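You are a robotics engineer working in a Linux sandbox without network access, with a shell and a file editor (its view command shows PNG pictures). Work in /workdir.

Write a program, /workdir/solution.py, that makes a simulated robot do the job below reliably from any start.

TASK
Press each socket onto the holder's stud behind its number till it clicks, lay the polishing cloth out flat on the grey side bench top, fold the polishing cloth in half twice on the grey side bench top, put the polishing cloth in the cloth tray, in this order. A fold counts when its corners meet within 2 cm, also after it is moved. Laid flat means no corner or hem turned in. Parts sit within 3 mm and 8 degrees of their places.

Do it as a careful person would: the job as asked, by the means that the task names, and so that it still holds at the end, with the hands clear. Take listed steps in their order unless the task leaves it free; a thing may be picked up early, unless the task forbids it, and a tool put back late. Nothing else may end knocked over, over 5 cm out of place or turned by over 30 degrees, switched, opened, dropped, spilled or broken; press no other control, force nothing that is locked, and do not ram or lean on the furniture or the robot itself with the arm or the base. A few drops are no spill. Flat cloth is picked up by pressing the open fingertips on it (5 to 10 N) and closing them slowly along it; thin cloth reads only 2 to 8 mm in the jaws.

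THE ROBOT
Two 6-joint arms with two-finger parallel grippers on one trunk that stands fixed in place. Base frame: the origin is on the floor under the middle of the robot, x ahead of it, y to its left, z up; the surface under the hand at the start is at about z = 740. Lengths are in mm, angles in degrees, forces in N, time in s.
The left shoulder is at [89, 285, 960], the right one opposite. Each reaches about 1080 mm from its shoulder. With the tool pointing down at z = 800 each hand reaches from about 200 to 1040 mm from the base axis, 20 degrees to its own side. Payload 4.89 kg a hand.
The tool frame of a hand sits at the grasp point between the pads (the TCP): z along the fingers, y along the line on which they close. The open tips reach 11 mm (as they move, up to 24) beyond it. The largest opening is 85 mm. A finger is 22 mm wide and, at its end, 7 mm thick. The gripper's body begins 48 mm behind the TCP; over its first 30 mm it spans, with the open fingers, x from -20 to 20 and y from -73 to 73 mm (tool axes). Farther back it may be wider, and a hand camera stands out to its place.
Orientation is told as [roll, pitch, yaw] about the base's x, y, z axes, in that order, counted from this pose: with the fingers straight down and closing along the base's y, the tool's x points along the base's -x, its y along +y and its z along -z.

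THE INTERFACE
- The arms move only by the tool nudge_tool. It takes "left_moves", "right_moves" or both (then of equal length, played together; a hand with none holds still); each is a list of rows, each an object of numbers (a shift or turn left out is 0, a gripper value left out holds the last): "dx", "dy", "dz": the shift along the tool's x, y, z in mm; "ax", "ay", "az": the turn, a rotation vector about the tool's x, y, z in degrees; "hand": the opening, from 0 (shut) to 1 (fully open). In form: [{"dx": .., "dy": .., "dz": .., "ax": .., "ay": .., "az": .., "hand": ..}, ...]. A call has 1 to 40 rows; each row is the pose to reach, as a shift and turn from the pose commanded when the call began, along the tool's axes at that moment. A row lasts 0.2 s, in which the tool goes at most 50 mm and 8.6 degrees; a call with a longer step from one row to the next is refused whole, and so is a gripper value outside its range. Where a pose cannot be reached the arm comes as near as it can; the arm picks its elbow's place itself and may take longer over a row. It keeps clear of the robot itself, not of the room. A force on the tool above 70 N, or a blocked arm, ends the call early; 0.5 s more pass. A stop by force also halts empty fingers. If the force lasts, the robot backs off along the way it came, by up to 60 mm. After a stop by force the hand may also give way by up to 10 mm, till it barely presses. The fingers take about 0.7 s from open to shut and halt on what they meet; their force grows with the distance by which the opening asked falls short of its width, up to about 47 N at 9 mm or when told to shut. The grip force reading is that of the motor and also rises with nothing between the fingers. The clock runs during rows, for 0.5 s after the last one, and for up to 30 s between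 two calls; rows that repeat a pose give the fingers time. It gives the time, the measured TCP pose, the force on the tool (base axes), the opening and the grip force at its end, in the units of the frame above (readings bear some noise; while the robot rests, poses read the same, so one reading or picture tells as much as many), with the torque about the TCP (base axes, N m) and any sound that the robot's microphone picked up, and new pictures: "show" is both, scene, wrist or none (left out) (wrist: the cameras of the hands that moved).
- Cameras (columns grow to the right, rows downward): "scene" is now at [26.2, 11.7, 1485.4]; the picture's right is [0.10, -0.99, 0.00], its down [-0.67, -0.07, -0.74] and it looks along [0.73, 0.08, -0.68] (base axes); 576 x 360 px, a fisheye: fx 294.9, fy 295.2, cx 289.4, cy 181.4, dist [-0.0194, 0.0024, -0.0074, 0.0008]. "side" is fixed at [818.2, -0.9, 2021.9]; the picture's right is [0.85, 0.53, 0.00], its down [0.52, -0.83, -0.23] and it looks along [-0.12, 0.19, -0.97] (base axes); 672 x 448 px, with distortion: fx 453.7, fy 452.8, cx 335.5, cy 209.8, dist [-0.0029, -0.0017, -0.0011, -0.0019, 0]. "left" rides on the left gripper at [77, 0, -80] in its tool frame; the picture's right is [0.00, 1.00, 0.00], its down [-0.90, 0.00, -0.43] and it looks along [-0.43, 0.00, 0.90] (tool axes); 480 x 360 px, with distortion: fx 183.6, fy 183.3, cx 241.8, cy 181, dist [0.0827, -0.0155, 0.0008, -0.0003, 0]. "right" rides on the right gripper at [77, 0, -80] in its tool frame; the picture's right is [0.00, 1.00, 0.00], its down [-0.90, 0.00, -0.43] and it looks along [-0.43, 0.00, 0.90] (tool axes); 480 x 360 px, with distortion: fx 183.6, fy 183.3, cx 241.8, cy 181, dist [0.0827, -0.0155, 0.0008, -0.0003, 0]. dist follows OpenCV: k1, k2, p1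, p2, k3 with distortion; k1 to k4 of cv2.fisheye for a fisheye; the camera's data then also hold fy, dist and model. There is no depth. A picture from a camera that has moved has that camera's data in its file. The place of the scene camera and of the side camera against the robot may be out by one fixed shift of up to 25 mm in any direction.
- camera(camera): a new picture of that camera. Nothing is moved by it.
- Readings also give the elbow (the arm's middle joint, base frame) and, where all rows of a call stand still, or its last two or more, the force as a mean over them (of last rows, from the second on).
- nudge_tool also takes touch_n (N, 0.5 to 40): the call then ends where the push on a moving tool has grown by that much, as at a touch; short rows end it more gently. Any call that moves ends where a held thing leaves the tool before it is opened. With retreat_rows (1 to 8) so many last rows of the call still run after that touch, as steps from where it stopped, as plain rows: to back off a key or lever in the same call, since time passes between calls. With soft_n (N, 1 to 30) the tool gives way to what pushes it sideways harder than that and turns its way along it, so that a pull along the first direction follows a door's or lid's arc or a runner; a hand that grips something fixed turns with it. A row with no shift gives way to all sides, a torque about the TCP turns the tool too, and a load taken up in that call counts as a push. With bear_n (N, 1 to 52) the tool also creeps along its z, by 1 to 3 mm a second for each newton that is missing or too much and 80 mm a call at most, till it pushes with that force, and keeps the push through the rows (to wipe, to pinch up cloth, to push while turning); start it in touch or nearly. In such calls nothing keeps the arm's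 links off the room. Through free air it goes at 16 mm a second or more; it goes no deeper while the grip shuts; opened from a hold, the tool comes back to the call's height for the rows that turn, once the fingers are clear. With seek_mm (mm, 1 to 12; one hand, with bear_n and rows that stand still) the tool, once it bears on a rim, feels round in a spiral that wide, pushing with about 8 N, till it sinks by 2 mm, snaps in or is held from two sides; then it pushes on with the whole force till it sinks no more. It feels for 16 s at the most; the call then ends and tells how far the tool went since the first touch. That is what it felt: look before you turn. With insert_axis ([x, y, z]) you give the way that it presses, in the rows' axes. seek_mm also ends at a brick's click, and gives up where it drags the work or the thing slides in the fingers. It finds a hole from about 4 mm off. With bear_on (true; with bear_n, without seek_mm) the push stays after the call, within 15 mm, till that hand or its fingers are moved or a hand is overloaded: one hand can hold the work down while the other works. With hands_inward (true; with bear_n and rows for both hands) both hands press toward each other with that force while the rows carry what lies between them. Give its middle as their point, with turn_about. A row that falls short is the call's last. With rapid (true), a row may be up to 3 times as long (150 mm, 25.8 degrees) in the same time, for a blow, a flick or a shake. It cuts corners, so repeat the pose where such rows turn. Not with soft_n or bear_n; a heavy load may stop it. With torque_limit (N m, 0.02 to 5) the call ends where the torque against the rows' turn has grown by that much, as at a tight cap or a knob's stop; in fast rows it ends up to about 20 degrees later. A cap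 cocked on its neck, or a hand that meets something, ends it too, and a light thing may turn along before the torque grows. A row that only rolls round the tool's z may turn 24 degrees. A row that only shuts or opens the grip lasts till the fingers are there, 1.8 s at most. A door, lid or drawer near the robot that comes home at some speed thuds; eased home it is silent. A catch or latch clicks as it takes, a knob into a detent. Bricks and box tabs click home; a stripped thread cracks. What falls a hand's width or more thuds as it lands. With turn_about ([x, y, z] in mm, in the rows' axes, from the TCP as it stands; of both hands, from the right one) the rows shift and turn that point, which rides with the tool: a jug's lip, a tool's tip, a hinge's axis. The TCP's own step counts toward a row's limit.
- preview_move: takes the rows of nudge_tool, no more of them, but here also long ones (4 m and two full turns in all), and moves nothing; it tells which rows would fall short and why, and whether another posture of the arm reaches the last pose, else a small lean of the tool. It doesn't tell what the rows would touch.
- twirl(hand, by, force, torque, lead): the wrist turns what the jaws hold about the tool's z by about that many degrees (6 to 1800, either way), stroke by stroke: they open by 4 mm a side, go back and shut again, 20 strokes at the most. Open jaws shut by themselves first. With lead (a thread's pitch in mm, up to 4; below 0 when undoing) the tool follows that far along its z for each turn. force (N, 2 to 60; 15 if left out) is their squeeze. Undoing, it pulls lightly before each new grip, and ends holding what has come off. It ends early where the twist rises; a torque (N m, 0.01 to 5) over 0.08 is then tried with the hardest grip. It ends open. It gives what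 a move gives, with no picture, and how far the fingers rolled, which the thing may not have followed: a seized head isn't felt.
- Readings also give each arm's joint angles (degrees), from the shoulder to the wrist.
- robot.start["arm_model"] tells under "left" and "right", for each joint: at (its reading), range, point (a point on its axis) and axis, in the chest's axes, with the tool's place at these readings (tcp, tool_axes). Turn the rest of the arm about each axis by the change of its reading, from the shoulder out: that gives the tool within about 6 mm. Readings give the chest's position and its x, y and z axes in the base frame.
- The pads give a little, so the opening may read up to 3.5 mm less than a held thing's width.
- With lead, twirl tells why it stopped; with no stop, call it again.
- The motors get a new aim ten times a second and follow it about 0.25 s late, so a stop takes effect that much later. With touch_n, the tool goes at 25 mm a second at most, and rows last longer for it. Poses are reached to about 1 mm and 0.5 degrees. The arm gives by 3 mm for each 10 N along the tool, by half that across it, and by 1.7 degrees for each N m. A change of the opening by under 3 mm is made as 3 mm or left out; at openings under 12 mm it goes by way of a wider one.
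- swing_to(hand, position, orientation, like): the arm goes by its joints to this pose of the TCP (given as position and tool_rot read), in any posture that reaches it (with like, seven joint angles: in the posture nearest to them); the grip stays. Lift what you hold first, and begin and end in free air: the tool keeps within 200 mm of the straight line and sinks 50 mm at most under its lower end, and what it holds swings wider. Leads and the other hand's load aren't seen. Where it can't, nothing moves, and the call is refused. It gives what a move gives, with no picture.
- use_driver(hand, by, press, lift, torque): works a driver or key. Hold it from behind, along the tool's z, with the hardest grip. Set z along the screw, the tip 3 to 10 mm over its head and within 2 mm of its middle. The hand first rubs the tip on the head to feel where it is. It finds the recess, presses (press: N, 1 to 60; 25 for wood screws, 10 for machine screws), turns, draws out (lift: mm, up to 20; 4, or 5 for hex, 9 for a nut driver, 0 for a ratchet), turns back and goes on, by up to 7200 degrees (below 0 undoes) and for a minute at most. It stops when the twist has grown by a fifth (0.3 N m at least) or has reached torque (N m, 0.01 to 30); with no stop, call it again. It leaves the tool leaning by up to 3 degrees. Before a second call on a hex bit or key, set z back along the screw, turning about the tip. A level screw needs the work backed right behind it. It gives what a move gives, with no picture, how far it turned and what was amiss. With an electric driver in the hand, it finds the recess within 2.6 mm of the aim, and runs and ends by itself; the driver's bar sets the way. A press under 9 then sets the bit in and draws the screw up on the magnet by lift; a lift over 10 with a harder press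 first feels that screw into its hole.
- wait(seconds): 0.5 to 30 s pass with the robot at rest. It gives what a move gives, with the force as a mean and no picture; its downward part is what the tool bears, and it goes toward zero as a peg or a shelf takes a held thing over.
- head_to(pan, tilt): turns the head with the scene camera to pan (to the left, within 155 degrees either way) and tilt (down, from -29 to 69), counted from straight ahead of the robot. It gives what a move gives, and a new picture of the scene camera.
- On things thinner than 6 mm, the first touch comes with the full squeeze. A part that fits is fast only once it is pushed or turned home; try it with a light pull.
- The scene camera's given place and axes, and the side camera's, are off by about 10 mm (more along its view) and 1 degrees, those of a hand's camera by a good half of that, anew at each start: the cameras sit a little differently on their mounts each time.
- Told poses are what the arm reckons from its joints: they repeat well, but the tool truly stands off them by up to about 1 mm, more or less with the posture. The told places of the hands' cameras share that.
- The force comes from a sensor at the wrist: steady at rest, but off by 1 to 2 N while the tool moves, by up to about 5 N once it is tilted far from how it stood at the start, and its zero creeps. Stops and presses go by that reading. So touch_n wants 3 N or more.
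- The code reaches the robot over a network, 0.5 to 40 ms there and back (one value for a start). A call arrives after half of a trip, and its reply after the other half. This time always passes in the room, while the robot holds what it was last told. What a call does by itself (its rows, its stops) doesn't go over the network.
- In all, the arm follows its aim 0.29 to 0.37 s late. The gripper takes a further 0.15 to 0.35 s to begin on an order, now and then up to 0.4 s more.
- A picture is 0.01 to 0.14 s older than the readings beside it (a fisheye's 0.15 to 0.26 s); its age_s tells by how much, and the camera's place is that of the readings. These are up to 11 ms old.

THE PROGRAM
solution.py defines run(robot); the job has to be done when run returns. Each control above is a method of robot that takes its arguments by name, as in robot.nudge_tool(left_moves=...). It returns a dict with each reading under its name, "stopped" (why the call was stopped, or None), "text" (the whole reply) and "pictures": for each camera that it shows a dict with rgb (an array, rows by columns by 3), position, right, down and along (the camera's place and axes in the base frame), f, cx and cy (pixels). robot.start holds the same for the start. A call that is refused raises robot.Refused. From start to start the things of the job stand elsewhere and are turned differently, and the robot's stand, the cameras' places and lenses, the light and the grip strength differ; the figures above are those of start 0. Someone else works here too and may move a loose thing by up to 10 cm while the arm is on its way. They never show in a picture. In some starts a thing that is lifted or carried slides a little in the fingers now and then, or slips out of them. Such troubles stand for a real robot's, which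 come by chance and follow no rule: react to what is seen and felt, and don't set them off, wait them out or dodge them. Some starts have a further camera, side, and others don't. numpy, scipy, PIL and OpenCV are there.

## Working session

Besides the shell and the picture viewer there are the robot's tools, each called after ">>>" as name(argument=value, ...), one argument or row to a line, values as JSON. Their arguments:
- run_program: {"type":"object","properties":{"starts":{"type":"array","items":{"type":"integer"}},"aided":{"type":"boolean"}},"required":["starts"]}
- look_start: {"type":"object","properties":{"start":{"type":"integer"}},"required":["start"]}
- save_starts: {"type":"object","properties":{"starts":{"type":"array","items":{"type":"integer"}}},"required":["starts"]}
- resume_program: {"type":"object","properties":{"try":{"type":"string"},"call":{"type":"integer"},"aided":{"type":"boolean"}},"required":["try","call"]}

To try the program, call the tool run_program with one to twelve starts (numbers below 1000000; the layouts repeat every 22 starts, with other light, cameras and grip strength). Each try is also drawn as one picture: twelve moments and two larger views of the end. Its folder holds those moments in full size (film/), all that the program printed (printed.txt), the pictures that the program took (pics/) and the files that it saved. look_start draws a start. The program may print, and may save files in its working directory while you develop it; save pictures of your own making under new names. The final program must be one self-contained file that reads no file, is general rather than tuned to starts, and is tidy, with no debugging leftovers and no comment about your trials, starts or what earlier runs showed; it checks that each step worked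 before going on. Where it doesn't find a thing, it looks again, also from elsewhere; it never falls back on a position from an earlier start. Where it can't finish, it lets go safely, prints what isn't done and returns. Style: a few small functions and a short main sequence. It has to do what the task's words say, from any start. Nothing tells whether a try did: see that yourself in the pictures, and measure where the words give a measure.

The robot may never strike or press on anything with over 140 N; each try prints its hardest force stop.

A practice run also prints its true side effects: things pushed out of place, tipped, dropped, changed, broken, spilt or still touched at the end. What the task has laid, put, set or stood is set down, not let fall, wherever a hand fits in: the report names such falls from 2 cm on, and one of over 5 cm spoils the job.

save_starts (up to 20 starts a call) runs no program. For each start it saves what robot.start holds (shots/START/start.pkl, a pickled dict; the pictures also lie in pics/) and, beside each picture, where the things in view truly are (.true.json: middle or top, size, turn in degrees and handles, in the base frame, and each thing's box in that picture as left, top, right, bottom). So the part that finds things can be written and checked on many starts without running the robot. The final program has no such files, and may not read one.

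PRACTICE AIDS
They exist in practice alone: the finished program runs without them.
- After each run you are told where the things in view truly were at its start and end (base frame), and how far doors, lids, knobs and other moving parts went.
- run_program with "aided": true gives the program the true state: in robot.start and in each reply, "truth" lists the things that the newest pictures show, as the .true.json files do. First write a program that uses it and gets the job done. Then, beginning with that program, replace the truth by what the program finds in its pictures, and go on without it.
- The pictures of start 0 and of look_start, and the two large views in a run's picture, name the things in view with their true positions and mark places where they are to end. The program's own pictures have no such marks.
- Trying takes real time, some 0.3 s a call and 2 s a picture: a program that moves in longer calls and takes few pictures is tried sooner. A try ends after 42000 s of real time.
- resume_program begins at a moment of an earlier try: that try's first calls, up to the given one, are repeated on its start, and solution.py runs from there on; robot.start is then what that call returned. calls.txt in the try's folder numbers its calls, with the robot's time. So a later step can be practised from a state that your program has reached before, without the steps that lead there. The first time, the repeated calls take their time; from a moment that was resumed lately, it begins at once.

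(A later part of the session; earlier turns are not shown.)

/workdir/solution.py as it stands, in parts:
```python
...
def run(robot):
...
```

```bash
cd /workdir; cat src/e_fit.py src/f_cloth.py; cat dev.py solution.py sl.py
```

```text
# ---------------------------------------------------------------- handling the sockets

UP = np.array([0.0, 0.0, 1.0])


def obstacles(holder, loose, fitted):
    """Sockets as (place, radius)."""
    return ([(place[:2], foot_radius(number) if lying is None else 22.0) for number, (place, lying) in loose.items()]
            + [(holder.stud(number), foot_radius(number)) for number in fitted])


def low_way(start, end, circles, leftmost):
    """Corners of a short way that keeps out of the circles; None if there is none."""
    nodes = [start, end] + [middle + heading(angle) * (radius + 4) for middle, radius in circles for angle in range(0, 360, 45)]
    nodes = np.array(nodes[:2] + [node for node in nodes[2:] if node[1] < leftmost])
    steps = nodes[None] - nodes[:, None]
    lengths = np.linalg.norm(steps, axis=-1) + 1e-3
    free = np.ones(lengths.shape, bool)
    for middle, radius in circles:
        share = np.clip(((middle - nodes[:, None]) * steps).sum(-1) / lengths ** 2, 0, 1)
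        free &= np.linalg.norm(nodes[:, None] + share[..., None] * steps - middle, axis=-1) > radius
    total, onward = csgraph.dijkstra((lengths + 5) * free, indices=1, return_predecessors=True)
    if total[0] > 3 * lengths[0, 1] + 200:
        return None
    way = [onward[0]]
    while way[-1] != 1:
        way.append(onward[way[-1]])
    return nodes[way]


def holds(arms, number):
    return abs(arms.gap("left") - 2 * foot_radius(number)) < 4


def carry(arms, holder, number, held, goal, axes, others):
    """Takes the held socket to above goal, low between the others where there is room. held is its top in the hand's axes."""
    place, now = arms.aim["left"]
    start = (place + now @ held)[:2]
    circles = [(middle, radius + foot_radius(number) + 14) for middle, radius in others]
    studs = [(stud, foot_radius(number) + 6) for stud in map(holder.stud, LABELS) if min(math.dist(stud, start), math.dist(stud, goal)) > 26]
    way = low_way(start, goal, circles + studs, holder.pose[1] + 150)
    low = holder.z + STUD + 7 + TALL
    z = low if way is not None else holder.z + 2 * TALL + 10
    tops = [at(corner, z) for corner in ([goal] if way is None else way)] + [at(goal, low)] * (way is None)
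    legs = [{"left": (at(start, z) - now @ held, None, None)}] + [{"left": (top - axes @ held, axes, None)} for top in tops]
    return arms.go(legs, step=24, hold=1) and holds(arms, number)


def let_go(arms, number):
    for _ in range(3):
        if arms.gap("left") < 2 or arms.move("left", gap=2 * foot_radius(number) + 11):
            break
    arms.move("left", arms.aim["left"][0] + 65 * UP, step=25)


def set_down(arms, number, depth=45):
    arms.move("left", arms.aim["left"][0] - depth * UP, step=2.5, touch_n=4)
    let_go(arms, number)


def top_in_hand(arms, number, held):
    """Sees the held socket's top near where it is expected. Gives it in the hand's axes, and the picture."""
    view = View(arms.robot.camera(camera="left")["pictures"]["left"], arms.mount)
    place, axes = arms.pose("left")
    return axes.T @ (fit_rim(view, place + axes @ held, number, 5)[0] - place), view


def take(arms, holder, number, top, others):
    """Grips a standing socket. Gives its top in the hand's axes, or None."""
    def room(yaw):
        fingers = [top[:2] + side * heading(yaw) * (foot_radius(number) + 9) + heading(yaw + 90) * along for side in (1, -1) for along in (-15, -4, 7)]
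        return min([12] + [math.dist(finger, middle) - radius for finger in fingers for middle, radius in others])
    axes = turn(UP, max((0, 15, -15, 30, -30, 45, -45, 65, -65, 90), key=room)) @ LEANED
    offset = (22 - TALL) * UP - 11.5 * axes[:, 2]
    views = [arms.look(top + offset + (shift, 0, 62), axes, 2 * foot_radius(number) + 12) for shift in (-70, 0)]
    pairs = [[fit_rim(view, at(top, holder.z + floor + TALL), number, 8) for view in views] for floor in ((0,) if holder.covers(top) else (BENCH, PAN))]
    (first, one), (second, other) = min(pairs, key=lambda pair: math.dist(pair[0][0], pair[1][0]))
    dev.log('TAKE',first,second,one*100,other*100)
    if min(one, other) < 0.45 or math.dist(first, second) > 4:
        return None
    top = (first + second) / 2
    arms.move("left", top + offset + 12 * UP, step=18)
    arms.move("left", top + offset, step=4, touch_n=8)
    arms.move("left", gap=0)
    if not holds(arms, number):
        let_go(arms, number)
        return None
    place, axes = arms.pose("left")
    return top_in_hand(arms, number, axes.T @ (top - place))[0]


def press_top(arms, holder, number):
    """Presses a socket that has started on its stud with the fingertips' lower edge. True if it clicks."""
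    axes = turn(UP, holder.pose[2]) @ LEANED
    gap = max(1.1 * number - 6, 4)
    place = at(holder.stud(number), holder.z + TALL) - tip_reach(gap) * axes[:, 2] + 11 * axes[:, 0]
    arms.move("left", place + 22 * UP, axes, gap, hold=4)
    arms.move("left", place - 35 * UP, step=4.5, touch_n=40)
    clicked = arms.heard("snap")
    arms.move("left", place + 55 * UP)
    return clicked


def start_on_stud(arms, home):
    """Lowers the held socket lightly, shifting it when it lands on the stud's top. home is the hand's place with the socket on."""
    heights = []
    for k,shift in enumerate([(0, 0), (0, 1.8), (0, -1.8), (1.8, 0), (-1.8, 0), (0, 3.5), (0, -3.5)]):
        arms.go([{"left": (arms.aim["left"][0] + 3 * UP * bool(heights), None, None)}, {"left": (home + at(shift, STUD + 4), None, None)}], step=5)
        arms.move("left", home + at(shift, -5), step=1.5, touch_n=7)
        heights.append(arms.pose("left")[0][2] - home[2])
        dev.log('PROBE',shift,arms.pose("left")[0]-home,arms.force('left'))
        if heights[-1] < STUD - 0.5 or heights[-1] < heights[0] - 1.2:
            return True
    return False


def press_on(arms, holder, number):
    """Presses the socket home, in the grip as long as that cannot slip, then from above. True if it clicks."""
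    for force in (15, 21)[:1+dev.start_no()%2]:
        z=arms.pose("left")[0]
        arms.move("left", arms.aim["left"][0] - 30 * UP, step=2, touch_n=force)
        dev.log('PRESS',number,force,arms.heard("snap"),arms.pose("left")[0]-z)
        if arms.heard("snap"):
            let_go(arms, number)
            return True
    let_go(arms, number)
    z=press_top(arms, holder, number)
    dev.log('TOP',z)
    return z


def fit(arms, holder, number, top, others):
    """Takes a standing socket to its stud and presses it on. True if it clicked."""
    held = take(arms, holder, number, top, others)
    if held is None:
        return False
    grip = arms.aim["left"][1]
    lookout = holder.place((-81, min(LABELS[number][1], 10)))
    if carry(arms, holder, number, held, lookout, turn(UP, holder.pose[2]) @ LEANED, others):
        seen, view = top_in_hand(arms, number, held)
        dev.log('HELD',held,seen-held)
        if math.dist(seen, held) < 1.5 and holder.match(view, 3):
            axes = turn(UP, holder.pose[2]) @ LEANED
            if carry(arms, holder, number, seen, holder.stud(number), axes, others):
                if start_on_stud(arms, at(holder.stud(number), holder.z + TALL) - axes @ seen + {12:(0,-2.6,0),21:(-2.6,0,0),19:(0,2,0)}.get(number,(0,0,0))):
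                    return press_on(arms, holder, number)
    if holds(arms, number) and carry(arms, holder, number, held, top[:2], grip, others):
        set_down(arms, number)
    else:
        let_go(arms, number)
    return False


def grip_lying(arms, number, middle, axes):
    """Closes the hand across a lying socket, the fingertips just above what it lies on."""
    lowest = 11 * abs(axes[2, 0]) + (foot_radius(number) + 17) * abs(axes[2, 1])
    place = middle - axes[:, 2] * (tip_reach(30) - (foot_radius(number) - 2 - lowest) / -axes[2, 2])
    arms.go([{"left": (place + 110 * UP, tool(), 2 * foot_radius(number) + 20)}, {"left": (None, axes, None)}, {"left": (place + 30 * UP, None, None)}])
    arms.move("left", place, step=4, touch_n=6)
    arms.move("left", gap=0)
    if not holds(arms, number):
        let_go(arms, number)
    return holds(arms, number)


def swing_socket(arms, number, middle, goal, spin, height):
    """Lifts the gripped socket's middle to that height, turns it by spin on the way to above goal, and sets it down."""
    place, axes = arms.aim["left"]
    legs = []
    for share in np.linspace(0, 1, 7):
        part = Rotation.from_rotvec(share * Rotation.from_matrix(spin).as_rotvec()).as_matrix()
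        legs.append({"left": (at(middle[:2] + share * (goal - middle[:2]), height) + part @ (place - middle), part @ axes, None)})
    arms.go(legs, step=20)
    if holds(arms, number):
        set_down(arms, number, height - middle[2] + 15)
    else:
        let_go(arms, number)


def right_up(arms, holder, number, middle, spot, crowded):
    """Lays a lying socket at the free spot with its open end to the robot; if it lies so and there is room, stands it up."""
    view = arms.look(at(holder.off_wall(middle[:2] + (0, -45)), holder.z + 60), LEANED, OPEN)
    score, middle, open_end = lying_socket(view, holder, number, holder.z + PAN)
    dev.log('LYING',number,score*100,middle,open_end)
    if score < 0.9:
        return
    yaw = wrap(open_end - 180)
    if not crowded and abs(yaw) < 30 and math.dist(middle[:2], spot) < 40:
        axes = tool(yaw, -35)
        if grip_lying(arms, number, middle + 4 * at(heading(yaw), 0), axes):
            spin = turn(UP, -90 - yaw) @ turn(at(heading(yaw + 90), 0), 90)
            swing_socket(arms, number, middle, spot + (0, 40), spin, holder.z + 32)
        return
    grip, spin = (yaw, -yaw) if abs(yaw) < 135 else (wrap(yaw + 180), -math.copysign(90, yaw))
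    lean = 0 if middle[1] < holder.pose[1] + 40 else 12 + 16 * abs(heading(open_end)[1])
    if grip_lying(arms, number, middle + 4 * at(heading(yaw), 0), turn([1, 0, 0], lean) @ tool(grip)):
        swing_socket(arms, number, middle, spot, turn(UP, spin), holder.z + (62 if crowded else 36))


def fit_sockets(arms, holder):
    """Gives the numbers of the sockets that could not be fitted."""
    loose = search(arms, holder, list(LABELS))
    if not loose:
        return list(LABELS)
    homes = {number: place[:2] for number, (place, _) in loose.items()}
    clearing = np.mean(list(homes.values()), 0) - (0, 40)
    fitted, tries = [], dict.fromkeys(LABELS, 0)
    def urgency(number):
        place, lying = loose[number]
        return holder.covers(place, 35), lying is None, LABELS[number][0], round((place[0] - clearing[0]) / 50)
    while any(tries[number] < 8 for number in loose):
        number = max((number for number in loose if tries[number] < 8), key=urgency)
        tries[number] += 1
        place, lying = loose.pop(number)
        dev.log('NEXT',number,place,lying)
        if lying is not None:
            crowded = any(other[1] is None for other in loose.values())
            right_up(arms, holder, number, place, homes[number] if crowded else clearing, crowded)
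        elif fit(arms, holder, number, place, obstacles(holder, loose, fitted)):
            fitted.append(number)
            continue
        loose.update(search(arms, holder, [number], arms.pose("left")[0]))
    return [number for number in LABELS if number not in fitted]

# ---------------------------------------------------------------- seeing the cloth

SIDE = 335.0


def yellowness(rgb):
    r, g, b = np.moveaxis(rgb, -1, 0)
    return (np.minimum(r, 1.3 * g) - b) / (r + g + b + 20)


class Outline:
    """The cloth's outline on the bench, one point a millimetre, anticlockwise."""

    def __init__(self, chart, mask):
        contour = max(cv2.findContours(mask, cv2.RETR_EXTERNAL, cv2.CHAIN_APPROX_NONE)[0], key=cv2.contourArea)
        ring = ndimage.gaussian_filter1d(chart.xy(contour[:, 0]), 1.5, axis=0, mode="wrap")
        if cv2.contourArea(ring.astype(np.float32), True) < 0:
            ring = ring[::-1]
        ring = np.vstack([ring, ring[:1]])
        run = np.concatenate([[0], np.cumsum(np.linalg.norm(np.diff(ring, axis=0), axis=1))])
        self.ring = np.column_stack([np.interp(np.arange(run[-1]), run, ring[:, i]) for i in range(2)])
        self.area = cv2.contourArea(self.ring.astype(np.float32))
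        self.middle = self.ring.mean(0)

    def tips(self, reach=22, widest=135):
        """Pointed places of the outline as (index, angle, outward direction)."""
        ahead, back = (np.roll(self.ring, shift, 0) - self.ring for shift in (-reach, reach))
        start = np.degrees(np.arctan2(ahead[:, 1], ahead[:, 0]))
        angle = (np.degrees(np.arctan2(back[:, 1], back[:, 0])) - start) % 360
        sharpest = ndimage.minimum_filter1d(angle, 2 * reach + 1, mode="wrap")
        return [(i, angle[i], -heading(start[i] + angle[i] / 2)) for i in np.flatnonzero((angle == sharpest) & (angle < widest))]

    def stretch(self, first, last):
        """The outline from one index on to another."""
        return np.roll(self.ring, -first, 0)[:(last - first) % len(self.ring) + 1]


def cloth_outline(view, middle, z):
    chart = Chart(middle, 380, z, 1.0)
    shade = yellowness(view.sample(chart.points))
    mask = cv2.morphologyEx((np.nan_to_num(shade) > 0.17).astype(np.uint8), cv2.MORPH_OPEN, np.ones((3, 3), np.uint8))
    return Outline(chart, mask)


def look_at_cloth(arms, bench):
    middle = bench.spread
    arms.go([{"left": (at(middle + [-8, 0], bench.z + 380), tool(), OPEN),
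              "right": (at(middle + [-100, -330], bench.z + 300), tool(30), OPEN)}], hold=1)
    view = View(arms.robot.camera(camera="left")["pictures"]["left"])
    return cloth_outline(view, middle, bench.z + 1)


# ---------------------------------------------------------------- handling the cloth

def pinch(arms, bench, grips, gap=50.0, lean=3.0, press=8.0):
    """Pinches at {hand: (spot, outward)}, closing along outward with the outer finger a little lower."""
    axes = {}
    for hand, (spot, outward) in grips.items():
        home = -45 if hand == "left" else 45
        yaw = home + wrap(bearing(outward) - 90 - home, 180)
        axes[hand] = turn(at(across(outward), 0), lean) @ tool(yaw)
    def poses(height, opening):
        return {hand: (at(spot, bench.z + height) - axes[hand][:, 2] * tip_reach(gap), axes[hand], opening) for hand, (spot, _) in grips.items()}
    arms.go([poses(110, gap)])
    arms.go([poses(8, gap)], step=30)
    arms.go([{hand: (None, None, gap) for hand in grips}], hold=5, bear_n=press)
    arms.go([{hand: (None, None, opening) for hand in grips} for opening in [*np.linspace(gap, 0, 6)[1:], 0]], bear_n=press)
    arms.go([{hand: (arms.aim[hand][0] + [0, 0, 50], None, 0) for hand in grips}], step=15, hold=1, show="wrist")
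    return {hand: arms.gap(hand) > 0.5 for hand in grips}


def hold_out(arms, bench):
    """Lifts the cloth by both hands, lines them up along y and draws it taut. Gives the span."""
    left, right = (arms.aim[hand][0][:2] for hand in HANDS)
    span = np.linalg.norm(left - right) - 10
    swing = 90 - bearing(left - right)
    start = {hand: arms.aim[hand][1] for hand in HANDS}
    legs = []
    for share in np.linspace(0, 1, 5):
        middle = (left + right) / 2 * (1 - share) + (bench.spread + [-60, 0]) * share
        half = heading(90 - swing * (1 - share)) * span / 2
        z = bench.z + 250 + 120 * share
        legs.append({hand: (at(middle + side * half, z), turn([0, 0, 1], swing * share) @ start[hand], 0) for hand, side in zip(HANDS, (1, -1))})
    arms.go(legs, step=35, hold=1)
    arms.go([{hand: (at(middle + [0, side * 215], z), None, 0) for hand, side in zip(HANDS, (1, -1))}], step=2.5, touch_n=3, show="scene")
    return arms.pose("left")[0][1] - arms.pose("right")[0][1]


def lay_down(arms, bench, span):
    """Draws the hanging cloth over the bench's front edge and lets it go."""
    def poses(x, height, gap=0):
        return {hand: ([bench.front + x, bench.spread[1] + side * span / 2, bench.z + height + tip_reach(0)], None, gap) for hand, side in zip(HANDS, (1, -1))}
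    arms.go([poses(-40, 330), poses(-40, 250)], step=30, hold=2, show="scene")
    arms.go([poses(50, 240), poses(260, 35), poses(320, 5)], step=20, show="both")
    arms.go([poses(320, 5, 50)], hold=1)
    arms.go([poses(320, 100, 50)], step=30)

import os,re,time,pickle,glob,json,sys,traceback
import numpy as np, cv2
def load(ns,parts='*'):
    for f in sorted(glob.glob('/workdir/src/*.py')):
        exec(compile(open(f).read(),f,'exec'),ns)
def start_no(): return int(re.search(r'start(\d+)',os.getcwd()).group(1))
LOG=None
def log(*a):
    global LOG
    if LOG is None: LOG=open('log.txt','a',buffering=1)
    print(*[np.round(x,1).tolist() if isinstance(x,(np.ndarray,float)) else x for x in a],file=LOG)
KNOWN=re.compile(r"^(time|(left|right)_(position|tool_rot|contact_force|moment|finger_gap|grasp_force|joint angles|elbow)|chest|head pan|(left|right) joints allow|taken|(left|right)_mean force)")
class Spy:
    def __init__(s,robot): s.r=robot; s.start=robot.start; s.Refused=robot.Refused; s.n=0; s.truth=robot.start.get('truth'); s.pics=[]
    def __getattr__(s,name):
        def call(**kw):
            t=time.time(); r=getattr(s.r,name)(**kw); s.n+=1
            who=[f.name for f in traceback.extract_stack()[:-1] if '/src/' in f.filename and f.name not in('go','move')][-1:]
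            line=f"#{s.n} {name[:6]} {''.join(who)} t={r.get('time')} ({time.time()-t:.0f}s)"
            for h in ('left','right'):
                if h+'_moves' in kw:
                    line+=f" {h[0].upper()}{np.round(r[h+'_position'],1).tolist()} r{np.round(r[h+'_tool_rot']).astype(int).tolist()} F{r[h+'_contact_force']} g{r[h+'_finger_gap']}/{r[h+'_grasp_force']:.0f}".replace(', ',',')
            line+=''.join(f' {k}={v}' for k,v in kw.items() if not k.endswith('moves'))
            line+=' '+' | '.join(l[:230] for l in r['text'].split('\n') if l and not KNOWN.match(l))
            log(line)
            if r.get('pictures'):
                s.truth=r.get('truth',s.truth)
                if s.truth:
                    c=[t for t in s.truth if t['name']=='polishing cloth']
                    if c and getattr(s.r,'x',1) and s.__dict__.get('lastc')!=c[0]['own_corners']:
                        s.lastc=c[0]['own_corners']; log('    CLOTH',np.array(c[0]['own_corners']).astype(int).tolist(),c[0]['lies_open'],c[0]['top_z'])
                for c,p in r['pictures'].items():
                    pickle.dump(dict(p,truth=r.get('truth'),reading={k:v for k,v in r.items() if k not in('pictures','truth','text')}),open(f'p{s.n:03d}_{c}.pkl','wb'))
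            return r
        return call
    def thing(s,name): return [t for t in s.truth if t['name']==name][0]
class AidedBench:
    def __init__(s,spy):
        b=np.array(spy.thing('grey side bench top')['top']); s.z=740.; s.front=b[0]-327.5; s.left=b[1]+150; s.right=b[1]-540
        s.spread=np.array([s.front+190,s.left-205])
def aided_tray(ns,arms,spy,bench):
    t=spy.thing('cloth tray inside'); c=np.array(t['top'][:2]); n=ns['heading'](-90+ns['wrap'](t['yaw']+90,90))
    R=ns['tool'](ns['wrap'](ns['bearing'](n)+90,180)); p=c+n*115; at=ns['at']; q=p+[0,bench.right+125-c[1]]
    arms.go([{'right':(at(p,860),R,35)},{'right':(at(p,783),R,35)}])
    arms.move('right',gap=0,show='wrist')
    arms.move('right',at(q,784),step=20)
    arms.move('right',gap=35); arms.move('right',at(q,880))
def run_no(): return int(os.path.basename(os.getcwd())[:3])
def snap(spy,name='left'):
    return spy.camera(camera=name)
import sys; sys.path.insert(0,'/workdir')
import dev; dev.load(globals())
from dev import log
def run(robot):
    robot=dev.Spy(robot); arms=Arms(robot)
    arms.move('right',[520,-420,1030])
    holder=find_holder(arms,740)
    feel_plate(arms,holder); log('z',holder.z)
    log('cal',calibrate(arms,holder),str(arms.mount.round(2).tolist()),holder.pose,str(holder.fit.fun.std()))
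    log(holder.colours)
    print(fit_sockets(arms,holder))
    arms.look(at(holder.place((-20,-130)),holder.z+130),LEANED,85)
import sys,re,glob
for d in sorted(glob.glob('runs/'+sys.argv[1]+'*')):
    print('==',d,open(d+'/printed.txt').read()[-200:].strip()); out=''
    for l in open(d+'/log.txt'):
        l=l.strip().replace(', ',',')
        if re.match(sys.argv[2] if len(sys.argv)>2 else 'NEXT|TAKE|HELD|PROBE|PRESS|TOP|LYING',l): out+=('\n' if l.startswith('NEXT') else ' ')+l.replace(' None','').replace('NEXT ','')
        elif re.search('passed its|left the|leant|blocked|pop|thud',l): out+=' !'+' '.join(l.split()[0:3:2])+re.search('passed its.{15}|left the|leant|blocked|pop|thud',l).group(0)
    print(out)
```

```bash
cd /workdir; python sl.py 013_start3 | cut -c1-420; python - <<'E'
import subprocess
o=subprocess.run('python sl.py 013_start1',shell=True,capture_output=True,text=True).stdout
print('\n'.join(l[:420] for l in o.split('\n')))
E
```

```text
== runs/013_start3 [12]

11 [680.0,374.4,782.2] TAKE [679.9,374.4,782.2] [680.1,374.4,782.2] 98.8 98.4 HELD [7.9,-0.3,-2.3] [-0.1,0.0,-0.1] PROBE (0,0) [0.2,0.1,8.5] [-0.1,0.1,2.4] PRESS 11 15 False [-0.4,-0.1,-4.1] PRESS 11 21 True [0.0,-0.1,-4.4]
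13 [679.8,277.4,782.2] TAKE [679.9,277.3,782.2] [679.9,277.5,782.2] 99.7 98.5 HELD [4.8,-0.1,0.8] [-0.1,0.1,-0.1] PROBE (0,0) [-0.5,0.2,7.5] [1.0,-0.6,1.1] PRESS 13 15 False [0.3,-0.4,-2.3] PRESS 13 21 False [-0.3,-0.1,-0.8] TOP True
14 [679.9,471.4,782.2] TAKE [679.7,471.5,782.2] [680.1,471.6,782.2] 98.0 99.2 HELD [7.7,0.1,-4.0] [-0.0,-0.2,-0.0] PROBE (0,0) [-0.7,0.3,7.5] [-0.1,-0.7,1.8] PRESS 14 15 False [0.3,-0.5,-3.2] PRESS 14 21 False [-0.3,-0.2,-3.2] TOP True
10 [619.8,398.7,782.2] TAKE [620.1,398.8,782.2] [620.0,398.5,782.2] 99.2 98.1 HELD [8.5,-0.1,-4.7] [0.1,-0.1,0.1] PROBE (0,0) [-0.6,0.1,7.8] [-0.2,0.3,2.4] PRESS 10 15 False [0.0,-0.3,-3.2] PRESS 10 21 False [-0.1,0.0,-3.2] TOP True
12 [619.9,253.3,782.2] TAKE [619.8,253.1,782.2] [619.9,253.2,782.2] 99.1 99.4
12 [736.3,329.8,782.2] TAKE [736.3,329.9,782.2] [736.1,329.9,782.2] 88.2 98.3
12 [735.5,330.1,782.2] TAKE [735.4,330.1,782.2] [735.6,329.7,782.2] 91.6 98.1 HELD [7.2,-0.7,-2.8] [0.7,1.1,0.4] PROBE (0,0) [-0.1,1.1,10.2] [0.3,0.1,1.0] PROBE (0,1.8) [-0.2,1.2,9.8] [0.2,0.3,2.1] PROBE (0,-1.8) [-1.1,-1.7,11.9] [0.1,-0.1,1.6] PROBE (1.8,0) [2.1,-0.3,11.8] [-0.1,-0.4,1.8] PROBE (-1.8,0) [-0.9,1.0,10.5] [0.7,-0.2,2.1] PROBE (0,3.5) [-0.4,2.4,10.0] [1.0,-0.6,0.9] PROBE (0,-3.5) [-0.4,-2.8,11.9] [-0.1,
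15 [619.9,301.8,782.2] TAKE [620.6,298.8,782.2] [621.5,306.7,782.2] 0.0 0.0
15 [645.3,317.1,782.2] TAKE [645.9,317.1,782.2] [645.8,317.5,782.2] 99.4 76.2 HELD [7.2,0.1,-3.0] [-0.2,-0.3,-0.1] PROBE (0,0) [0.0,-0.4,8.1] [0.0,-0.3,1.7] PRESS 15 15 False [-0.5,-0.1,-3.7] PRESS 15 21 True [0.3,0.1,-4.5]
17 [679.8,325.8,782.2] TAKE [682.8,322.3,782.2] [685.4,318.4,782.2] 18.7 0.0
21 [680.0,423.0,782.2] TAKE [681.2,415.6,778.2] [682.0,428.2,778.2] 11.4 0.0
24 [680.1,228.8,782.2] TAKE [680.8,233.3,782.2] [674.8,232.9,782.2] 21.7 11.7
17 [695.0,350.9,782.2] TAKE [695.8,351.9,782.2] [695.3,350.9,782.2] 27.1 98.6
21 [701.9,440.1,782.2] TAKE [701.6,439.9,782.2] [701.8,440.2,782.2] 87.6 99.2 HELD [7.2,-0.1,-5.3] [0.2,0.1,0.1] PROBE (0,0) [1.8,0.0,8.0] [1.3,-0.8,0.4] PRESS 21 15 False [0.1,0.0,-5.8] PRESS 21 21 True [0.1,0.1,-1.8]
24 [707.6,245.9,782.2] TAKE [707.2,246.1,782.2] [707.2,246.0,782.2] 83.5 99.5 HELD [7.1,-0.1,-2.3] [-0.2,-0.2,-0.1] PROBE (0,0) [-0.8,0.0,7.7] [0.5,-1.4,1.1] PRESS 24 15 False [0.4,-0.7,-2.8] PRESS 24 21 False [-0.3,0.1,-0.9] TOP True
17 [695.0,351.0,782.2] TAKE [695.2,351.0,782.2] [695.3,351.2,782.2] 93.3 99.4 HELD [8.1,0.1,-3.8] [-0.2,-0.1,-0.1] PROBE (0,0) [-0.8,-0.5,5.1] [0.8,-0.6,1.2] PRESS 17 15 True [-0.1,-0.3,-4.0]
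19 [619.8,350.4,782.2] TAKE [613.4,349.0,782.2] [623.1,348.6,782.2] 8.6 0.0
19 [644.0,365.7,782.2] TAKE [643.9,365.6,782.2] [644.0,365.6,782.2] 99.1 98.5 HELD [5.5,-0.1,0.4] [-0.3,-0.2,-0.1] PROBE (0,0) [-0.4,-1.3,8.7] [0.0,-1.2,1.5] PRESS 19 15 False [-0.1,-0.6,-5.7] PRESS 19 21 True [-0.1,0.0,-3.0]
22 [619.8,447.0,782.2] TAKE [621.8,447.5,778.2] [623.9,452.7,778.2] 17.1 18.5
22 [640.9,462.0,782.2] TAKE [640.8,462.0,782.2] [641.1,462.4,782.2] 85.1 92.1 HELD [5.2,0.1,-4.6] [-0.3,-0.1,-0.1] PROBE (0,0) [0.2,3.1,10.4] [-0.5,0.0,2.1] PROBE (0,1.8) [-0.0,0.5,8.2] [-0.7,-1.7,1.2] PRESS 22 15 False [-0.1,-0.3,-0.6] PRESS 22 21 False [-0.1,-0.2,-3.8] TOP True
12 [699.3,327.6,755.2] 186 LYING 12 114.2985 [701.4,327.9,755.2] 186
12 [650.5,312.3,755.2] 180 LYING 12 103.57931 [652.9,314.4,755.2] 180
12 [652.3,349.8,782.2] TAKE [652.1,349.8,782.2] [652.2,349.8,782.2] 98.9 99.1 HELD [7.4,0.2,-2.4] [0.0,-0.1,0.0]
12 [652.3,350.1,782.2] TAKE [652.2,350.2,782.2] [652.2,350.3,782.2] 99.0 97.8 HELD [7.4,0.0,-3.0] [-0.1,-0.1,-0.1]
12 [651.8,350.4,782.2] TAKE [651.7,350.4,782.2] [651.7,350.4,782.2] 99.1 97.6 HELD [7.4,-0.0,-2.4] [-0.1,0.1,-0.1]
== runs/013_start1 [19]

11 [729.7,475.5,782.1] TAKE [729.0,475.6,782.1] [729.5,475.9,782.1] 97.7 97.8 HELD [7.3,-0.5,-2.5] [0.4,-0.0,0.2] PROBE (0,0) [0.3,-0.0,8.3] [-0.2,1.1,1.2] PRESS 11 15 False [-0.5,-0.3,-3.7] PRESS 11 21 True [-0.2,0.3,-4.8]
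14 [729.6,573.1,782.1] TAKE [729.1,572.8,782.1] [729.2,572.8,782.1] 98.7 97.6 HELD [7.9,-0.6,-4.0] [0.1,0.1,0.0] PROBE (0,0) [0.6,-0.6,8.7] [-0.5,0.5,1.0] PRESS 14 15 False [-0.3,0.0,-1.2] PRESS 14 21 False [-0.2,0.3,-3.4] TOP True
10 [669.5,500.2,782.1] TAKE [669.3,499.7,782.1] [669.4,499.9,782.1] 99.3 98.1 HELD [7.8,-0.2,-3.6] [-0.1,-0.3,-0.0] PROBE (0,0) [0.1,0.3,7.5] [-0.3,1.0,1.1] PRESS 10 15 False [-0.2,-0.4,-3.6] PRESS 10 21 True [-0.3,-0.1,-4.6]
12 [669.8,354.7,782.1] TAKE [669.2,354.7,782.1] [669.4,354.6,782.1] 99.0 98.6 HELD [4.1,-0.7,1.2] [0.4,0.5,0.2] PROBE (0,0) [0.5,-0.3,11.9] [0.2,0.6,0.9] PROBE (0,1.8) [-0.3,2.8,10.0] [0.2,0.9,0.8] PRESS 12 15 False [0.3,-0.7,-1.7] PRESS 12 21 False [0.0,0.2,-3.0] TOP True
15 [669.9,403.0,782.1] TAKE [669.5,403.1,782.1] [669.4,402.9,782.1] 97.9 98.5 HELD [0.6,-0.2,15.1] [0.0,-0.1,0.0] PROBE (0,0) [-0.3,0.1,8.1] [0.5,0.2,-0.9] PRESS 15 15 False [0.6,0.0,-3.0] PRESS 15 21 False [0.2,0.0,-0.6] TOP True
17 [729.6,427.1,782.1] TAKE [729.3,427.0,782.1] [729.0,427.3,782.1] 77.1 99.0 HELD [7.3,-0.2,-5.6] [-0.3,-0.1,-0.1] PROBE (0,0) [1.1,0.2,9.0] [-0.7,0.7,0.1] PRESS 17 15 False [-0.2,0.0,-0.5] PRESS 17 21 False [0.0,0.2,-0.2] TOP True
21 [729.9,523.9,782.1] TAKE [729.4,524.0,782.1] [729.1,524.4,782.1] 97.8 99.2 HELD [7.6,-0.4,-4.9] [0.5,0.3,0.3] PROBE (0,0) [0.8,-0.1,8.7] [3.2,1.3,-0.4] PRESS 21 15 False [1.2,0.1,-4.1] PRESS 21 21 False [0.1,0.0,-2.8] TOP True
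24 [729.5,330.4,782.1] TAKE [729.2,330.4,782.1] [729.2,330.4,782.1] 97.3 98.6 HELD [7.1,-0.7,-3.2] [0.2,-0.0,0.1] PROBE (0,0) [-0.6,-0.2,7.2] [1.0,0.5,-0.9] PRESS 24 15 False [0.5,0.1,-2.4] PRESS 24 21 False [0.0,-0.2,-1.0] TOP True
19 [669.4,451.2,782.1] TAKE [663.0,445.4,782.1] [662.7,446.3,782.1] 0.0 11.5
22 [669.3,548.7,782.1] TAKE [669.0,548.2,782.1] [669.2,548.8,782.1] 98.2 97.4 HELD [8.6,-0.1,-4.5] [-0.1,-0.3,-0.0] PROBE (0,0) [-0.1,0.1,7.2] [-0.6,0.6,-1.8] PRESS 22 15 False [0.0,-0.1,-1.7] PRESS 22 21 False [0.4,0.0,-1.2] TOP True
13 [749.2,379.0,755.1] 108 LYING 13 107.72279 [745.4,385.3,755.1] 108
13 [702.6,411.6,755.1] 180 LYING 13 97.47438 [705.9,410.2,755.1] 180
13 [703.1,452.7,782.1] TAKE [702.9,452.6,782.1] [702.9,453.1,782.1] 98.7 99.2 HELD [7.7,-0.6,-2.2] [0.0,0.3,0.0] PROBE (0,0) [0.4,-0.1,7.9] [0.0,1.0,1.4] PRESS 13 15 False [0.0,-0.2,0.0] PRESS 13 21 False [0.0,0.0,-0.5] TOP True
19 [645.0,447.5,757.1] 258 LYING 19 111.42873 [646.7,447.4,757.1] 258
== runs/013_start16 [12, 15, 17, 19, 21, 22, 24]

11 [629.4,474.1,782.2] TAKE [629.8,474.3,782.2] [629.9,474.1,782.2] 98.4 98.7 HELD [8.1,-0.2,-2.3] [0.1,0.4,0.1] PROBE (0,0) [0.1,-0.1,7.6] [0.6,0.5,1.2] PRESS 11 15 False [-0.2,-0.4,-2.8] TOP True
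13 [630.0,377.3,782.2] TAKE [629.7,377.3,782.2] [629.8,377.1,782.2] 97.8 98.5 HELD [7.7,0.2,-3.8] [-0.0,-0.0,-0.0] PROBE (0,0) [0.1,-0.4,6.4] [1.9,0.5,-1.2] PRESS 13 15 False [0.1,-0.2,-1.8] TOP True
14 [629.7,570.9,782.2] TAKE [629.7,571.5,782.2] [629.9,571.1,782.2] 97.6 99.2 HELD [7.0,0.1,-4.8] [0.0,-0.3,0.0] PROBE (0,0) [-0.6,0.2,7.8] [0.9,-0.2,0.3] PRESS 14 15 False [0.0,-0.6,-2.6] TOP True
10 [569.3,498.2,782.2] TAKE [569.7,498.7,782.2] [569.9,498.5,782.2] 99.4 99.4 HELD [6.6,-0.0,-3.8] [0.2,0.1,0.1] PROBE (0,0) [0.1,-0.4,6.7] [1.5,-1.1,-2.4] PRESS 10 15 False [0.2,0.1,-2.2] TOP True
12 [569.8,353.2,782.2] TAKE [569.7,353.1,782.2] [569.8,352.9,782.2] 98.8 98.8 HELD [7.6,0.2,-1.2] [-0.2,-0.6,-0.1] PROBE (0,0) [-0.1,0.6,7.9] [0.5,0.6,-0.4] PRESS 12 15 False [-0.1,-0.1,-4.3] TOP False
12 [812.6,442.0,790.2] TAKE [812.9,440.8,790.2] [811.9,440.5,790.2] 83.9 94.8 HELD [8.0,0.9,-3.7] [-0.2,-0.5,-0.1] PROBE (0,0) [-0.5,0.2,2.6] [4.2,1.5,-10.0] PRESS 12 15 False [0.0,-0.1,0.1] TOP False
12 [690.3,438.4,790.2] TAKE [690.5,437.0,790.2] [689.8,436.5,790.2] 87.1 96.6 !#159 carrythud HELD [7.0,0.4,-4.2] [-1.6,-0.7,-0.9]
12 [676.7,444.9,790.2] TAKE [682.6,446.5,790.2] [684.0,447.1,790.2] 0.0 26.8
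12 [694.4,436.2,790.2] TAKE [709.9,433.0,790.2] [689.0,446.1,790.2] 0.0 0.0
12 [694.2,436.1,790.2] TAKE [703.1,415.7,790.2] [688.8,446.1,790.2] 0.0 0.0
12 [694.4,436.5,790.2] TAKE [719.7,435.4,790.2] [689.2,446.0,790.2] 0.0 0.0
12 [685.7,439.8,790.2] TAKE [683.5,446.5,790.2] [688.3,446.2,790.2] 99.4 98.0
15 [569.7,401.5,782.2] TAKE [564.4,393.9,778.2] [566.2,394.2,778.2] 0.0 21.2
15 [581.6,398.2,782.2] TAKE [586.9,397.6,782.2] [583.3,397.6,782.2] 0.0 98.5
15 [580.8,398.4,782.2] TAKE [586.5,397.6,782.2] [583.2,397.4,782.2] 0.0 98.8
15 [581.0,398.4,782.2] TAKE [586.5,397.5,782.2] [583.2,397.5,782.2] 0.0 98.1
15 [580.8,398.6,782.2] TAKE [586.7,397.6,782.2] [583.1,397.1,782.2] 0.0 97.2
15 [580.8,398.3,782.2] TAKE [586.7,397.7,782.2] [583.3,397.5,782.2] 0.0 98.3
15 [580.9,398.2,782.2] TAKE [586.7,397.8,782.2] [583.3,397.6,782.2] 0.0 99.5
15 [580.8,398.5,782.2] TAKE [586.6,397.6,782.2] [583.1,397.4,782.2] 0.0 98.8
17 [629.6,426.0,782.2] TAKE [635.6,430.4,790.2] [628.3,416.4,790.2] 0.1 0.0
21 [629.4,522.4,782.2] TAKE [636.2,520.6,790.2] [624.3,526.3,790.2] 0.0 2.9
24 [629.7,329.0,782.2] TAKE [632.2,334.5,790.2] [654.8,339.0,790.2] 0.0 0.0
22 [569.8,546.6,782.2] TAKE [568.8,538.9,778.2] [562.2,551.5,778.2] 0.0 12.3
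19 [557.8,444.3,757.2] 282 LYING 19 88.50626 [484.4,435.3,757.2] 288
17 [473.9,484.4,756.0] 282 LYING 17 86.03997 [473.0,486.3,756.0] 282
17 [470.9,484.4,756.0] 282 LYING 17 88.97429 [473.0,485.6,756.0] 288
17 [469.6,484.3,756.0] 282 LYING 17 88.42057 [472.7,485.6,756.0] 288
17 [469.4,484.1,756.0] 282 LYING 17 87.745705 [473.5,486.0,756.0] 288
17 [470.3,484.6,756.0] 282 LYING 17 89.53954 [473.0,485.5,756.0] 288
17 [470.1,484.0,756.0] 282 LYING 17 89.19414 [473.0,485.8,756.0] 288
17 [469.6,484.1,756.0] 282 LYING 17 90.42578 [472.7,485.4,756.0] 288
```

```bash
cd /workdir; awk '/NEXT 12/{c++} c>=1 && c<=3' runs/013_start3/log.txt | grep -v -E '^#[0-9]+ camera| look ' | cut -c1-250 | head -70
```

```text
NEXT 12 [619.9, 253.3, 782.2] None
TAKE [619.8, 253.1, 782.2] [619.9, 253.2, 782.2] 99.1 99.4
#110 nudge_ take t=158.6 (1s) L[619.4,249.5,787.4] r[0,28,-90] F[-0.3,-0.3,1.5] g34.0/0 
#111 nudge_ take t=159.9 (1s) L[619.1,249.9,775.3] r[0,28,-90] F[0.0,-0.5,1.4] g34.0/0 touch_n=8 
#112 nudge_ take t=161.4 (2s) L[619.1,249.9,775.2] r[0,28,-90] F[0.1,-0.2,1.5] g21.5/43 
#114 nudge_ carry t=164.2 (6s) L[737.6,332.2,799.3] r[0,28,-90] F[-3.5,-3.9,2.9] g17.5/42 
#115 nudge_ let_go t=166.2 (4s) L[737.8,332.5,799.4] r[0,28,-90] F[-0.2,-0.1,1.1] g33.2/0 
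#116 nudge_ let_go t=167.5 (1s) L[738.7,333.0,863.8] r[0,28,-90] F[-0.1,-0.7,0.6] g33.2/0 
NEXT 12 [736.3, 329.8, 782.2] None
TAKE [736.3, 329.9, 782.2] [736.1, 329.9, 782.2] 88.2 98.3
#125 nudge_ take t=174.9 (2s) L[737.2,324.9,794.3] r[0,28,-90] F[2.1,-2.7,17.2] g34.5/0 
#126 nudge_ take t=176.1 (3s) L[736.9,325.4,793.9] r[-1,28,-90] F[0.4,-0.5,2.2] g34.0/0 touch_n=8 stopped in row 3 (left hand): the force on the tool changed by as much as was asked; the commanded pose now lies on the row's line, as far along as the 
#127 nudge_ take t=177.6 (2s) L[736.7,325.6,793.7] r[0,28,-90] F[0.0,-0.3,1.1] g17.5/42 
#128 nudge_ let_go t=179.1 (3s) L[736.1,325.5,794.2] r[0,28,-90] F[0.2,-0.5,2.1] g33.5/0 
#129 nudge_ let_go t=180.4 (1s) L[735.0,326.4,858.6] r[0,28,-90] F[-0.1,-0.1,0.4] g33.5/0 
NEXT 12 [735.5, 330.1, 782.2] None
TAKE [735.4, 330.1, 782.2] [735.6, 329.7, 782.2] 91.6 98.1
#138 nudge_ take t=187.9 (1s) L[735.0,324.9,788.2] r[0,28,-90] F[-0.1,0.1,1.2] g34.5/0 
#139 nudge_ take t=189.2 (1s) L[735.0,324.9,776.7] r[0,28,-90] F[-0.5,0.3,3.0] g34.5/0 touch_n=8 
#140 nudge_ take t=194.9 (15s) L[735.5,324.5,776.4] r[1,28,-89] F[2.3,-2.0,3.0] g24.8/43 
#142 nudge_ carry t=196.5 (3s) L[739.3,329.9,801.0] r[0,28,-90] F[-0.5,-1.0,0.6] g22.0/43 
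HELD [7.2, -0.7, -2.8] [0.7, 1.1, 0.4]
#144 nudge_ carry t=198.9 (4s) L[859.1,340.0,802.1] r[0,28,-90] F[-0.6,-0.2,0.4] g22.0/43 
#145 nudge_ start_on_stud t=200.0 (2s) L[859.6,337.4,799.8] r[0,28,-90] F[-0.2,0.3,0.4] g22.0/43 
#146 nudge_ start_on_stud t=202.0 (4s) L[860.0,337.9,794.6] r[1,28,-90] F[0.3,0.1,1.0] g22.0/43 touch_n=7 stopped in row 7 (left hand): the force on the tool changed by as much as was asked; the commanded pose now lies on the row's line, as far along
PROBE (0, 0) [-0.1, 1.1, 10.2] [0.3, 0.1, 1.0]
#147 nudge_ start_on_stud t=203.1 (2s) L[859.6,338.0,798.7] r[1,28,-90] F[-0.1,-0.5,0.5] g22.0/42 
#148 nudge_ start_on_stud t=205.1 (3s) L[859.9,338.0,794.2] r[1,28,-90] F[0.2,0.3,2.1] g22.0/43 touch_n=7 stopped in row 7 (left hand): the force on the tool changed by as much as was asked; the commanded pose now lies on the row's line, as far along
PROBE (0, 1.8) [-0.2, 1.2, 9.8] [0.2, 0.3, 2.1]
#149 nudge_ start_on_stud t=206.2 (2s) L[859.0,335.2,798.2] r[1,28,-90] F[-0.1,-0.3,0.2] g22.0/43 
#150 nudge_ start_on_stud t=207.9 (4s) L[859.0,335.1,796.3] r[1,28,-90] F[0.1,-0.1,1.6] g22.0/42 touch_n=7 stopped in row 6 (left hand): the force on the tool changed by as much as was asked; the commanded pose now lies on the row's line, as far alon
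PROBE (0, -1.8) [-1.1, -1.7, 11.9] [0.1, -0.1, 1.6]
#151 nudge_ start_on_stud t=209.0 (2s) L[861.9,336.5,797.9] r[0,28,-90] F[-0.5,-0.9,0.1] g22.0/42 
#152 nudge_ start_on_stud t=210.7 (3s) L[862.2,336.5,796.2] r[0,28,-90] F[-0.1,-0.4,1.8] g22.0/42 touch_n=7 stopped in row 6 (left hand): the force on the tool changed by as much as was asked; the commanded pose now lies on the row's line, as far alo
PROBE (1.8, 0) [2.1, -0.3, 11.8] [-0.1, -0.4, 1.8]
#153 nudge_ start_on_stud t=211.8 (2s) L[858.2,337.7,798.1] r[1,28,-90] F[-0.2,-0.4,0.1] g22.0/43 
#154 nudge_ start_on_stud t=213.7 (4s) L[859.2,337.8,794.9] r[1,28,-90] F[0.7,-0.2,2.1] g22.0/43 touch_n=7 stopped in row 7 (left hand): the force on the tool changed by as much as was asked; the commanded pose now lies on the row's line, as far alon
PROBE (-1.8, 0) [-0.9, 1.0, 10.5] [0.7, -0.2, 2.1]
#155 nudge_ start_on_stud t=214.8 (2s) L[858.8,339.8,798.0] r[0,28,-90] F[-0.8,-0.8,0.2] g22.0/43 
#156 nudge_ start_on_stud t=216.7 (4s) L[859.7,339.2,794.4] r[1,28,-90] F[1.0,-0.6,0.9] g22.0/43 touch_n=7 stopped in row 7 (left hand): the force on the tool changed by as much as was asked; the commanded pose now lies on the row's line, as far alon
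PROBE (0, 3.5) [-0.4, 2.4, 10.0] [1.0, -0.6, 0.9]
#157 nudge_ start_on_stud t=218.0 (3s) L[859.6,334.3,798.0] r[0,28,-90] F[0.0,-0.3,0.4] g22.0/43 
#158 nudge_ start_on_stud t=219.7 (3s) L[859.7,334.0,796.3] r[0,28,-90] F[-0.1,0.0,2.1] g21.5/43 touch_n=7 stopped in row 6 (left hand): the force on the tool changed by as much as was asked; the commanded pose now lies on the row's line, as far alon
PROBE (0, -3.5) [-0.4, -2.8, 11.9] [-0.1, 0.0, 2.1]
#159 nudge_ carry t=222.6 (5s) L[735.7,325.2,800.9] r[0,28,-90] F[0.4,-0.4,0.8] g21.5/43 
#160 nudge_ set_down t=224.9 (4s) L[736.1,325.6,786.6] r[0,28,-90] F[0.3,-0.3,1.6] g21.5/43 touch_n=4 stopped in row 9 (left hand): the force on the tool changed by as much as was asked; the commanded pose now lies on the row's line, as far along as 
#161 nudge_ let_go t=226.2 (2s) L[736.0,325.6,786.5] r[0,28,-90] F[-0.3,-0.6,1.0] g32.8/0 
#162 nudge_ let_go t=227.5 (2s) L[736.0,325.4,851.6] r[0,28,-90] F[-0.1,-0.6,0.7] g32.8/0 
NEXT 15 [619.9, 301.8, 782.2] None
TAKE [620.6, 298.8, 782.2] [621.5, 306.7, 782.2] 0.0 0.0
NEXT 15 [645.3, 317.1, 782.2] None
TAKE [645.9, 317.1, 782.2] [645.8, 317.5, 782.2] 99.4 76.2
#179 nudge_ take t=249.4 (1s) L[651.1,316.9,788.5] r[0,28,0] F[0.3,-0.9,0.4] g33.5/0 
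#180 nudge_ take t=250.7 (1s) L[651.0,316.8,776.2] r[0,28,0] F[-0.1,-0.7,0.5] g33.5/0 touch_n=8 
#181 nudge_ take t=252.0 (3s) L[651.0,316.8,776.2] r[0,28,0] F[0.1,-0.7,0.5] g21.5/43 
#183 nudge_ carry t=256.4 (7s) L[739.3,214.2,801.6] r[0,28,-90] F[-0.2,-0.5,1.1] g21.5/43 
HELD [7.2, 0.1, -3.0] [-0.2, -0.3, -0.1]
#185 nudge_ carry t=258.8 (4s) L[860.7,214.5,801.0] r[0,28,-90] F[-0.5,-0.1,0.2] g21.5/43 
#186 nudge_ start_on_stud t=259.9 (2s) L[860.8,214.4,799.2] r[0,28,-90] F[0.0,-0.3,0.4] g21.5/42 
#187 nudge_ start_on_stud t=262.2 (4s) L[860.9,214.4,792.3] r[0,28,-90] F[0.0,-0.3,1.7] g21.5/43 touch_n=7 stopped in row 9 (left hand): the force on the tool changed by as much as was asked; the commanded pose now lies on the row's line, as far alon
PROBE (0, 0) [0.0, -0.4, 8.1] [0.0, -0.3, 1.7]
#188 nudge_ press_on t=264.0 (4s) L[860.4,214.3,788.6] r[0,28,-90] F[-2.6,-0.9,-4.4] g21.5/43 touch_n=15 stopped in row 6 (left hand): the force on the tool changed by as much as was asked; the commanded pose now lies on the row's line, as far along 
PRESS 15 15 False [-0.5, -0.1, -3.7]
#189 nudge_ press_on t=266.8 (5s) L[860.7,214.4,784.1] r[0,28,-90] F[-1.8,-1.2,1.4] g21.5/42 touch_n=21 heard: snap | stopped in row 11 (left hand): the force on the tool changed by as much as was asked; the commanded pose now lies on the row's line,
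PRESS 15 21 True [0.3, 0.1, -4.5]
#190 nudge_ let_go t=268.1 (1s) L[860.7,214.4,783.0] r[0,28,-90] F[-0.4,-0.2,1.6] g32.8/0 
#191 nudge_ let_go t=269.4 (1s) L[860.7,215.3,848.5] r[0,28,-90] F[-0.8,-0.2,1.2] g32.8/0 
NEXT 17 [679.8, 325.8, 782.2] None
TAKE [682.8, 322.3, 782.2] [685.4, 318.4, 782.2] 18.7 0.0
NEXT 21 [680.0, 423.0, 782.2] None
```

```bash
cd /workdir; awk '/NEXT 19/{c++} c>=2' runs/013_start1/log.txt | grep -v -E '^#[0-9]+ camera| look ' | cut -c1-250 | head -30; echo; awk '/NEXT 12/{c++} c==1' runs/013_start16/log.txt | grep -v -E '^#[0-9]+ camera| look ' | cut -c1-250 | tail -14
```

```text
NEXT 19 [645.0, 447.5, 757.1] 258
LYING 19 111.42873 [646.7, 447.4, 757.1] 258
#261 nudge_ grip_lying t=407.9 (5s) L[647.7,453.0,795.9] r[0,0,78] F[-0.3,0.1,-0.1] g46.5/0 
#262 nudge_ grip_lying t=410.1 (3s) L[647.2,452.9,773.1] r[0,0,78] F[-0.2,-0.1,1.8] g46.5/0 touch_n=6 stopped in row 8 (left hand): the force on the tool changed by as much as was asked; the commanded pose now lies on the row's line, as far along as 
#263 nudge_ grip_lying t=411.6 (2s) L[648.5,452.6,775.4] r[0,0,78] F[1.1,0.1,6.1] g26.1/48 
#264 nudge_ swing_socket t=415.0 (5s) L[709.8,412.0,803.7] r[0,0,0] F[0.8,0.6,-1.6] g26.1/48 
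#265 nudge_ set_down t=418.4 (4s) L[710.1,412.0,775.4] r[0,0,0] F[0.0,0.3,0.6] g26.1/48 touch_n=4 stopped in row 14 (left hand): the force on the tool changed by as much as was asked; the commanded pose now lies on the row's line, as far along as the
#266 nudge_ let_go t=419.6 (1s) L[710.1,412.0,775.3] r[0,0,0] F[0.5,0.1,0.1] g37.2/0 
#267 nudge_ let_go t=420.8 (1s) L[709.6,412.0,840.3] r[0,0,0] F[0.1,0.0,-0.5] g37.2/0 

#113 nudge_ carry t=165.6 (5s) L[689.1,427.2,802.5] r[0,28,-90] F[0.2,-0.1,-0.5] g21.7/49 
HELD [7.6, 0.2, -1.2] [-0.2, -0.6, -0.1]
#115 nudge_ carry t=167.9 (3s) L[810.0,439.0,801.0] r[0,28,-90] F[0.3,0.3,-0.1] g21.7/50 
#116 nudge_ start_on_stud t=168.9 (2s) L[810.4,437.0,798.7] r[0,28,-90] F[0.4,0.3,-0.2] g21.7/50 
#117 nudge_ start_on_stud t=170.9 (4s) L[810.6,437.2,793.5] r[0,28,-90] F[0.5,0.6,-0.4] g21.7/50 touch_n=7 stopped in row 7 (left hand): the force on the tool changed by as much as was asked; the commanded pose now lies on the row's line, as far alon
PROBE (0, 0) [-0.1, 0.6, 7.9] [0.5, 0.6, -0.4]
#118 nudge_ press_on t=172.9 (4s) L[810.5,437.1,789.2] r[0,28,-90] F[0.4,0.7,0.2] g21.7/50 touch_n=15 stopped in row 7 (left hand): the force on the tool changed by as much as was asked; the commanded pose now lies on the row's line, as far along as 
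PRESS 12 15 False [-0.1, -0.1, -4.3]
#119 nudge_ let_go t=174.2 (1s) L[810.4,437.1,789.1] r[0,28,-90] F[0.3,0.2,0.2] g32.9/0 
#120 nudge_ let_go t=175.4 (1s) L[810.5,437.0,853.8] r[0,28,-90] F[0.6,0.5,0.0] g32.9/0 
#121 nudge_ press_top t=177.0 (1s) L[810.0,443.7,838.6] r[0,28,-90] F[0.8,0.1,0.4] g7.1/0 
#122 nudge_ press_top t=179.7 (3s) L[811.6,443.0,819.6] r[0,28,-90] F[-0.4,0.7,3.1] g7.8/0 touch_n=40 stopped in row 11 (left hand): the force on the tool changed by as much as was asked; the commanded pose now lies on the row's line, as far along as
#123 nudge_ press_top t=180.7 (1s) L[809.0,443.6,869.2] r[0,28,-90] F[0.4,0.8,-0.3] g7.1/0 
TOP False
```

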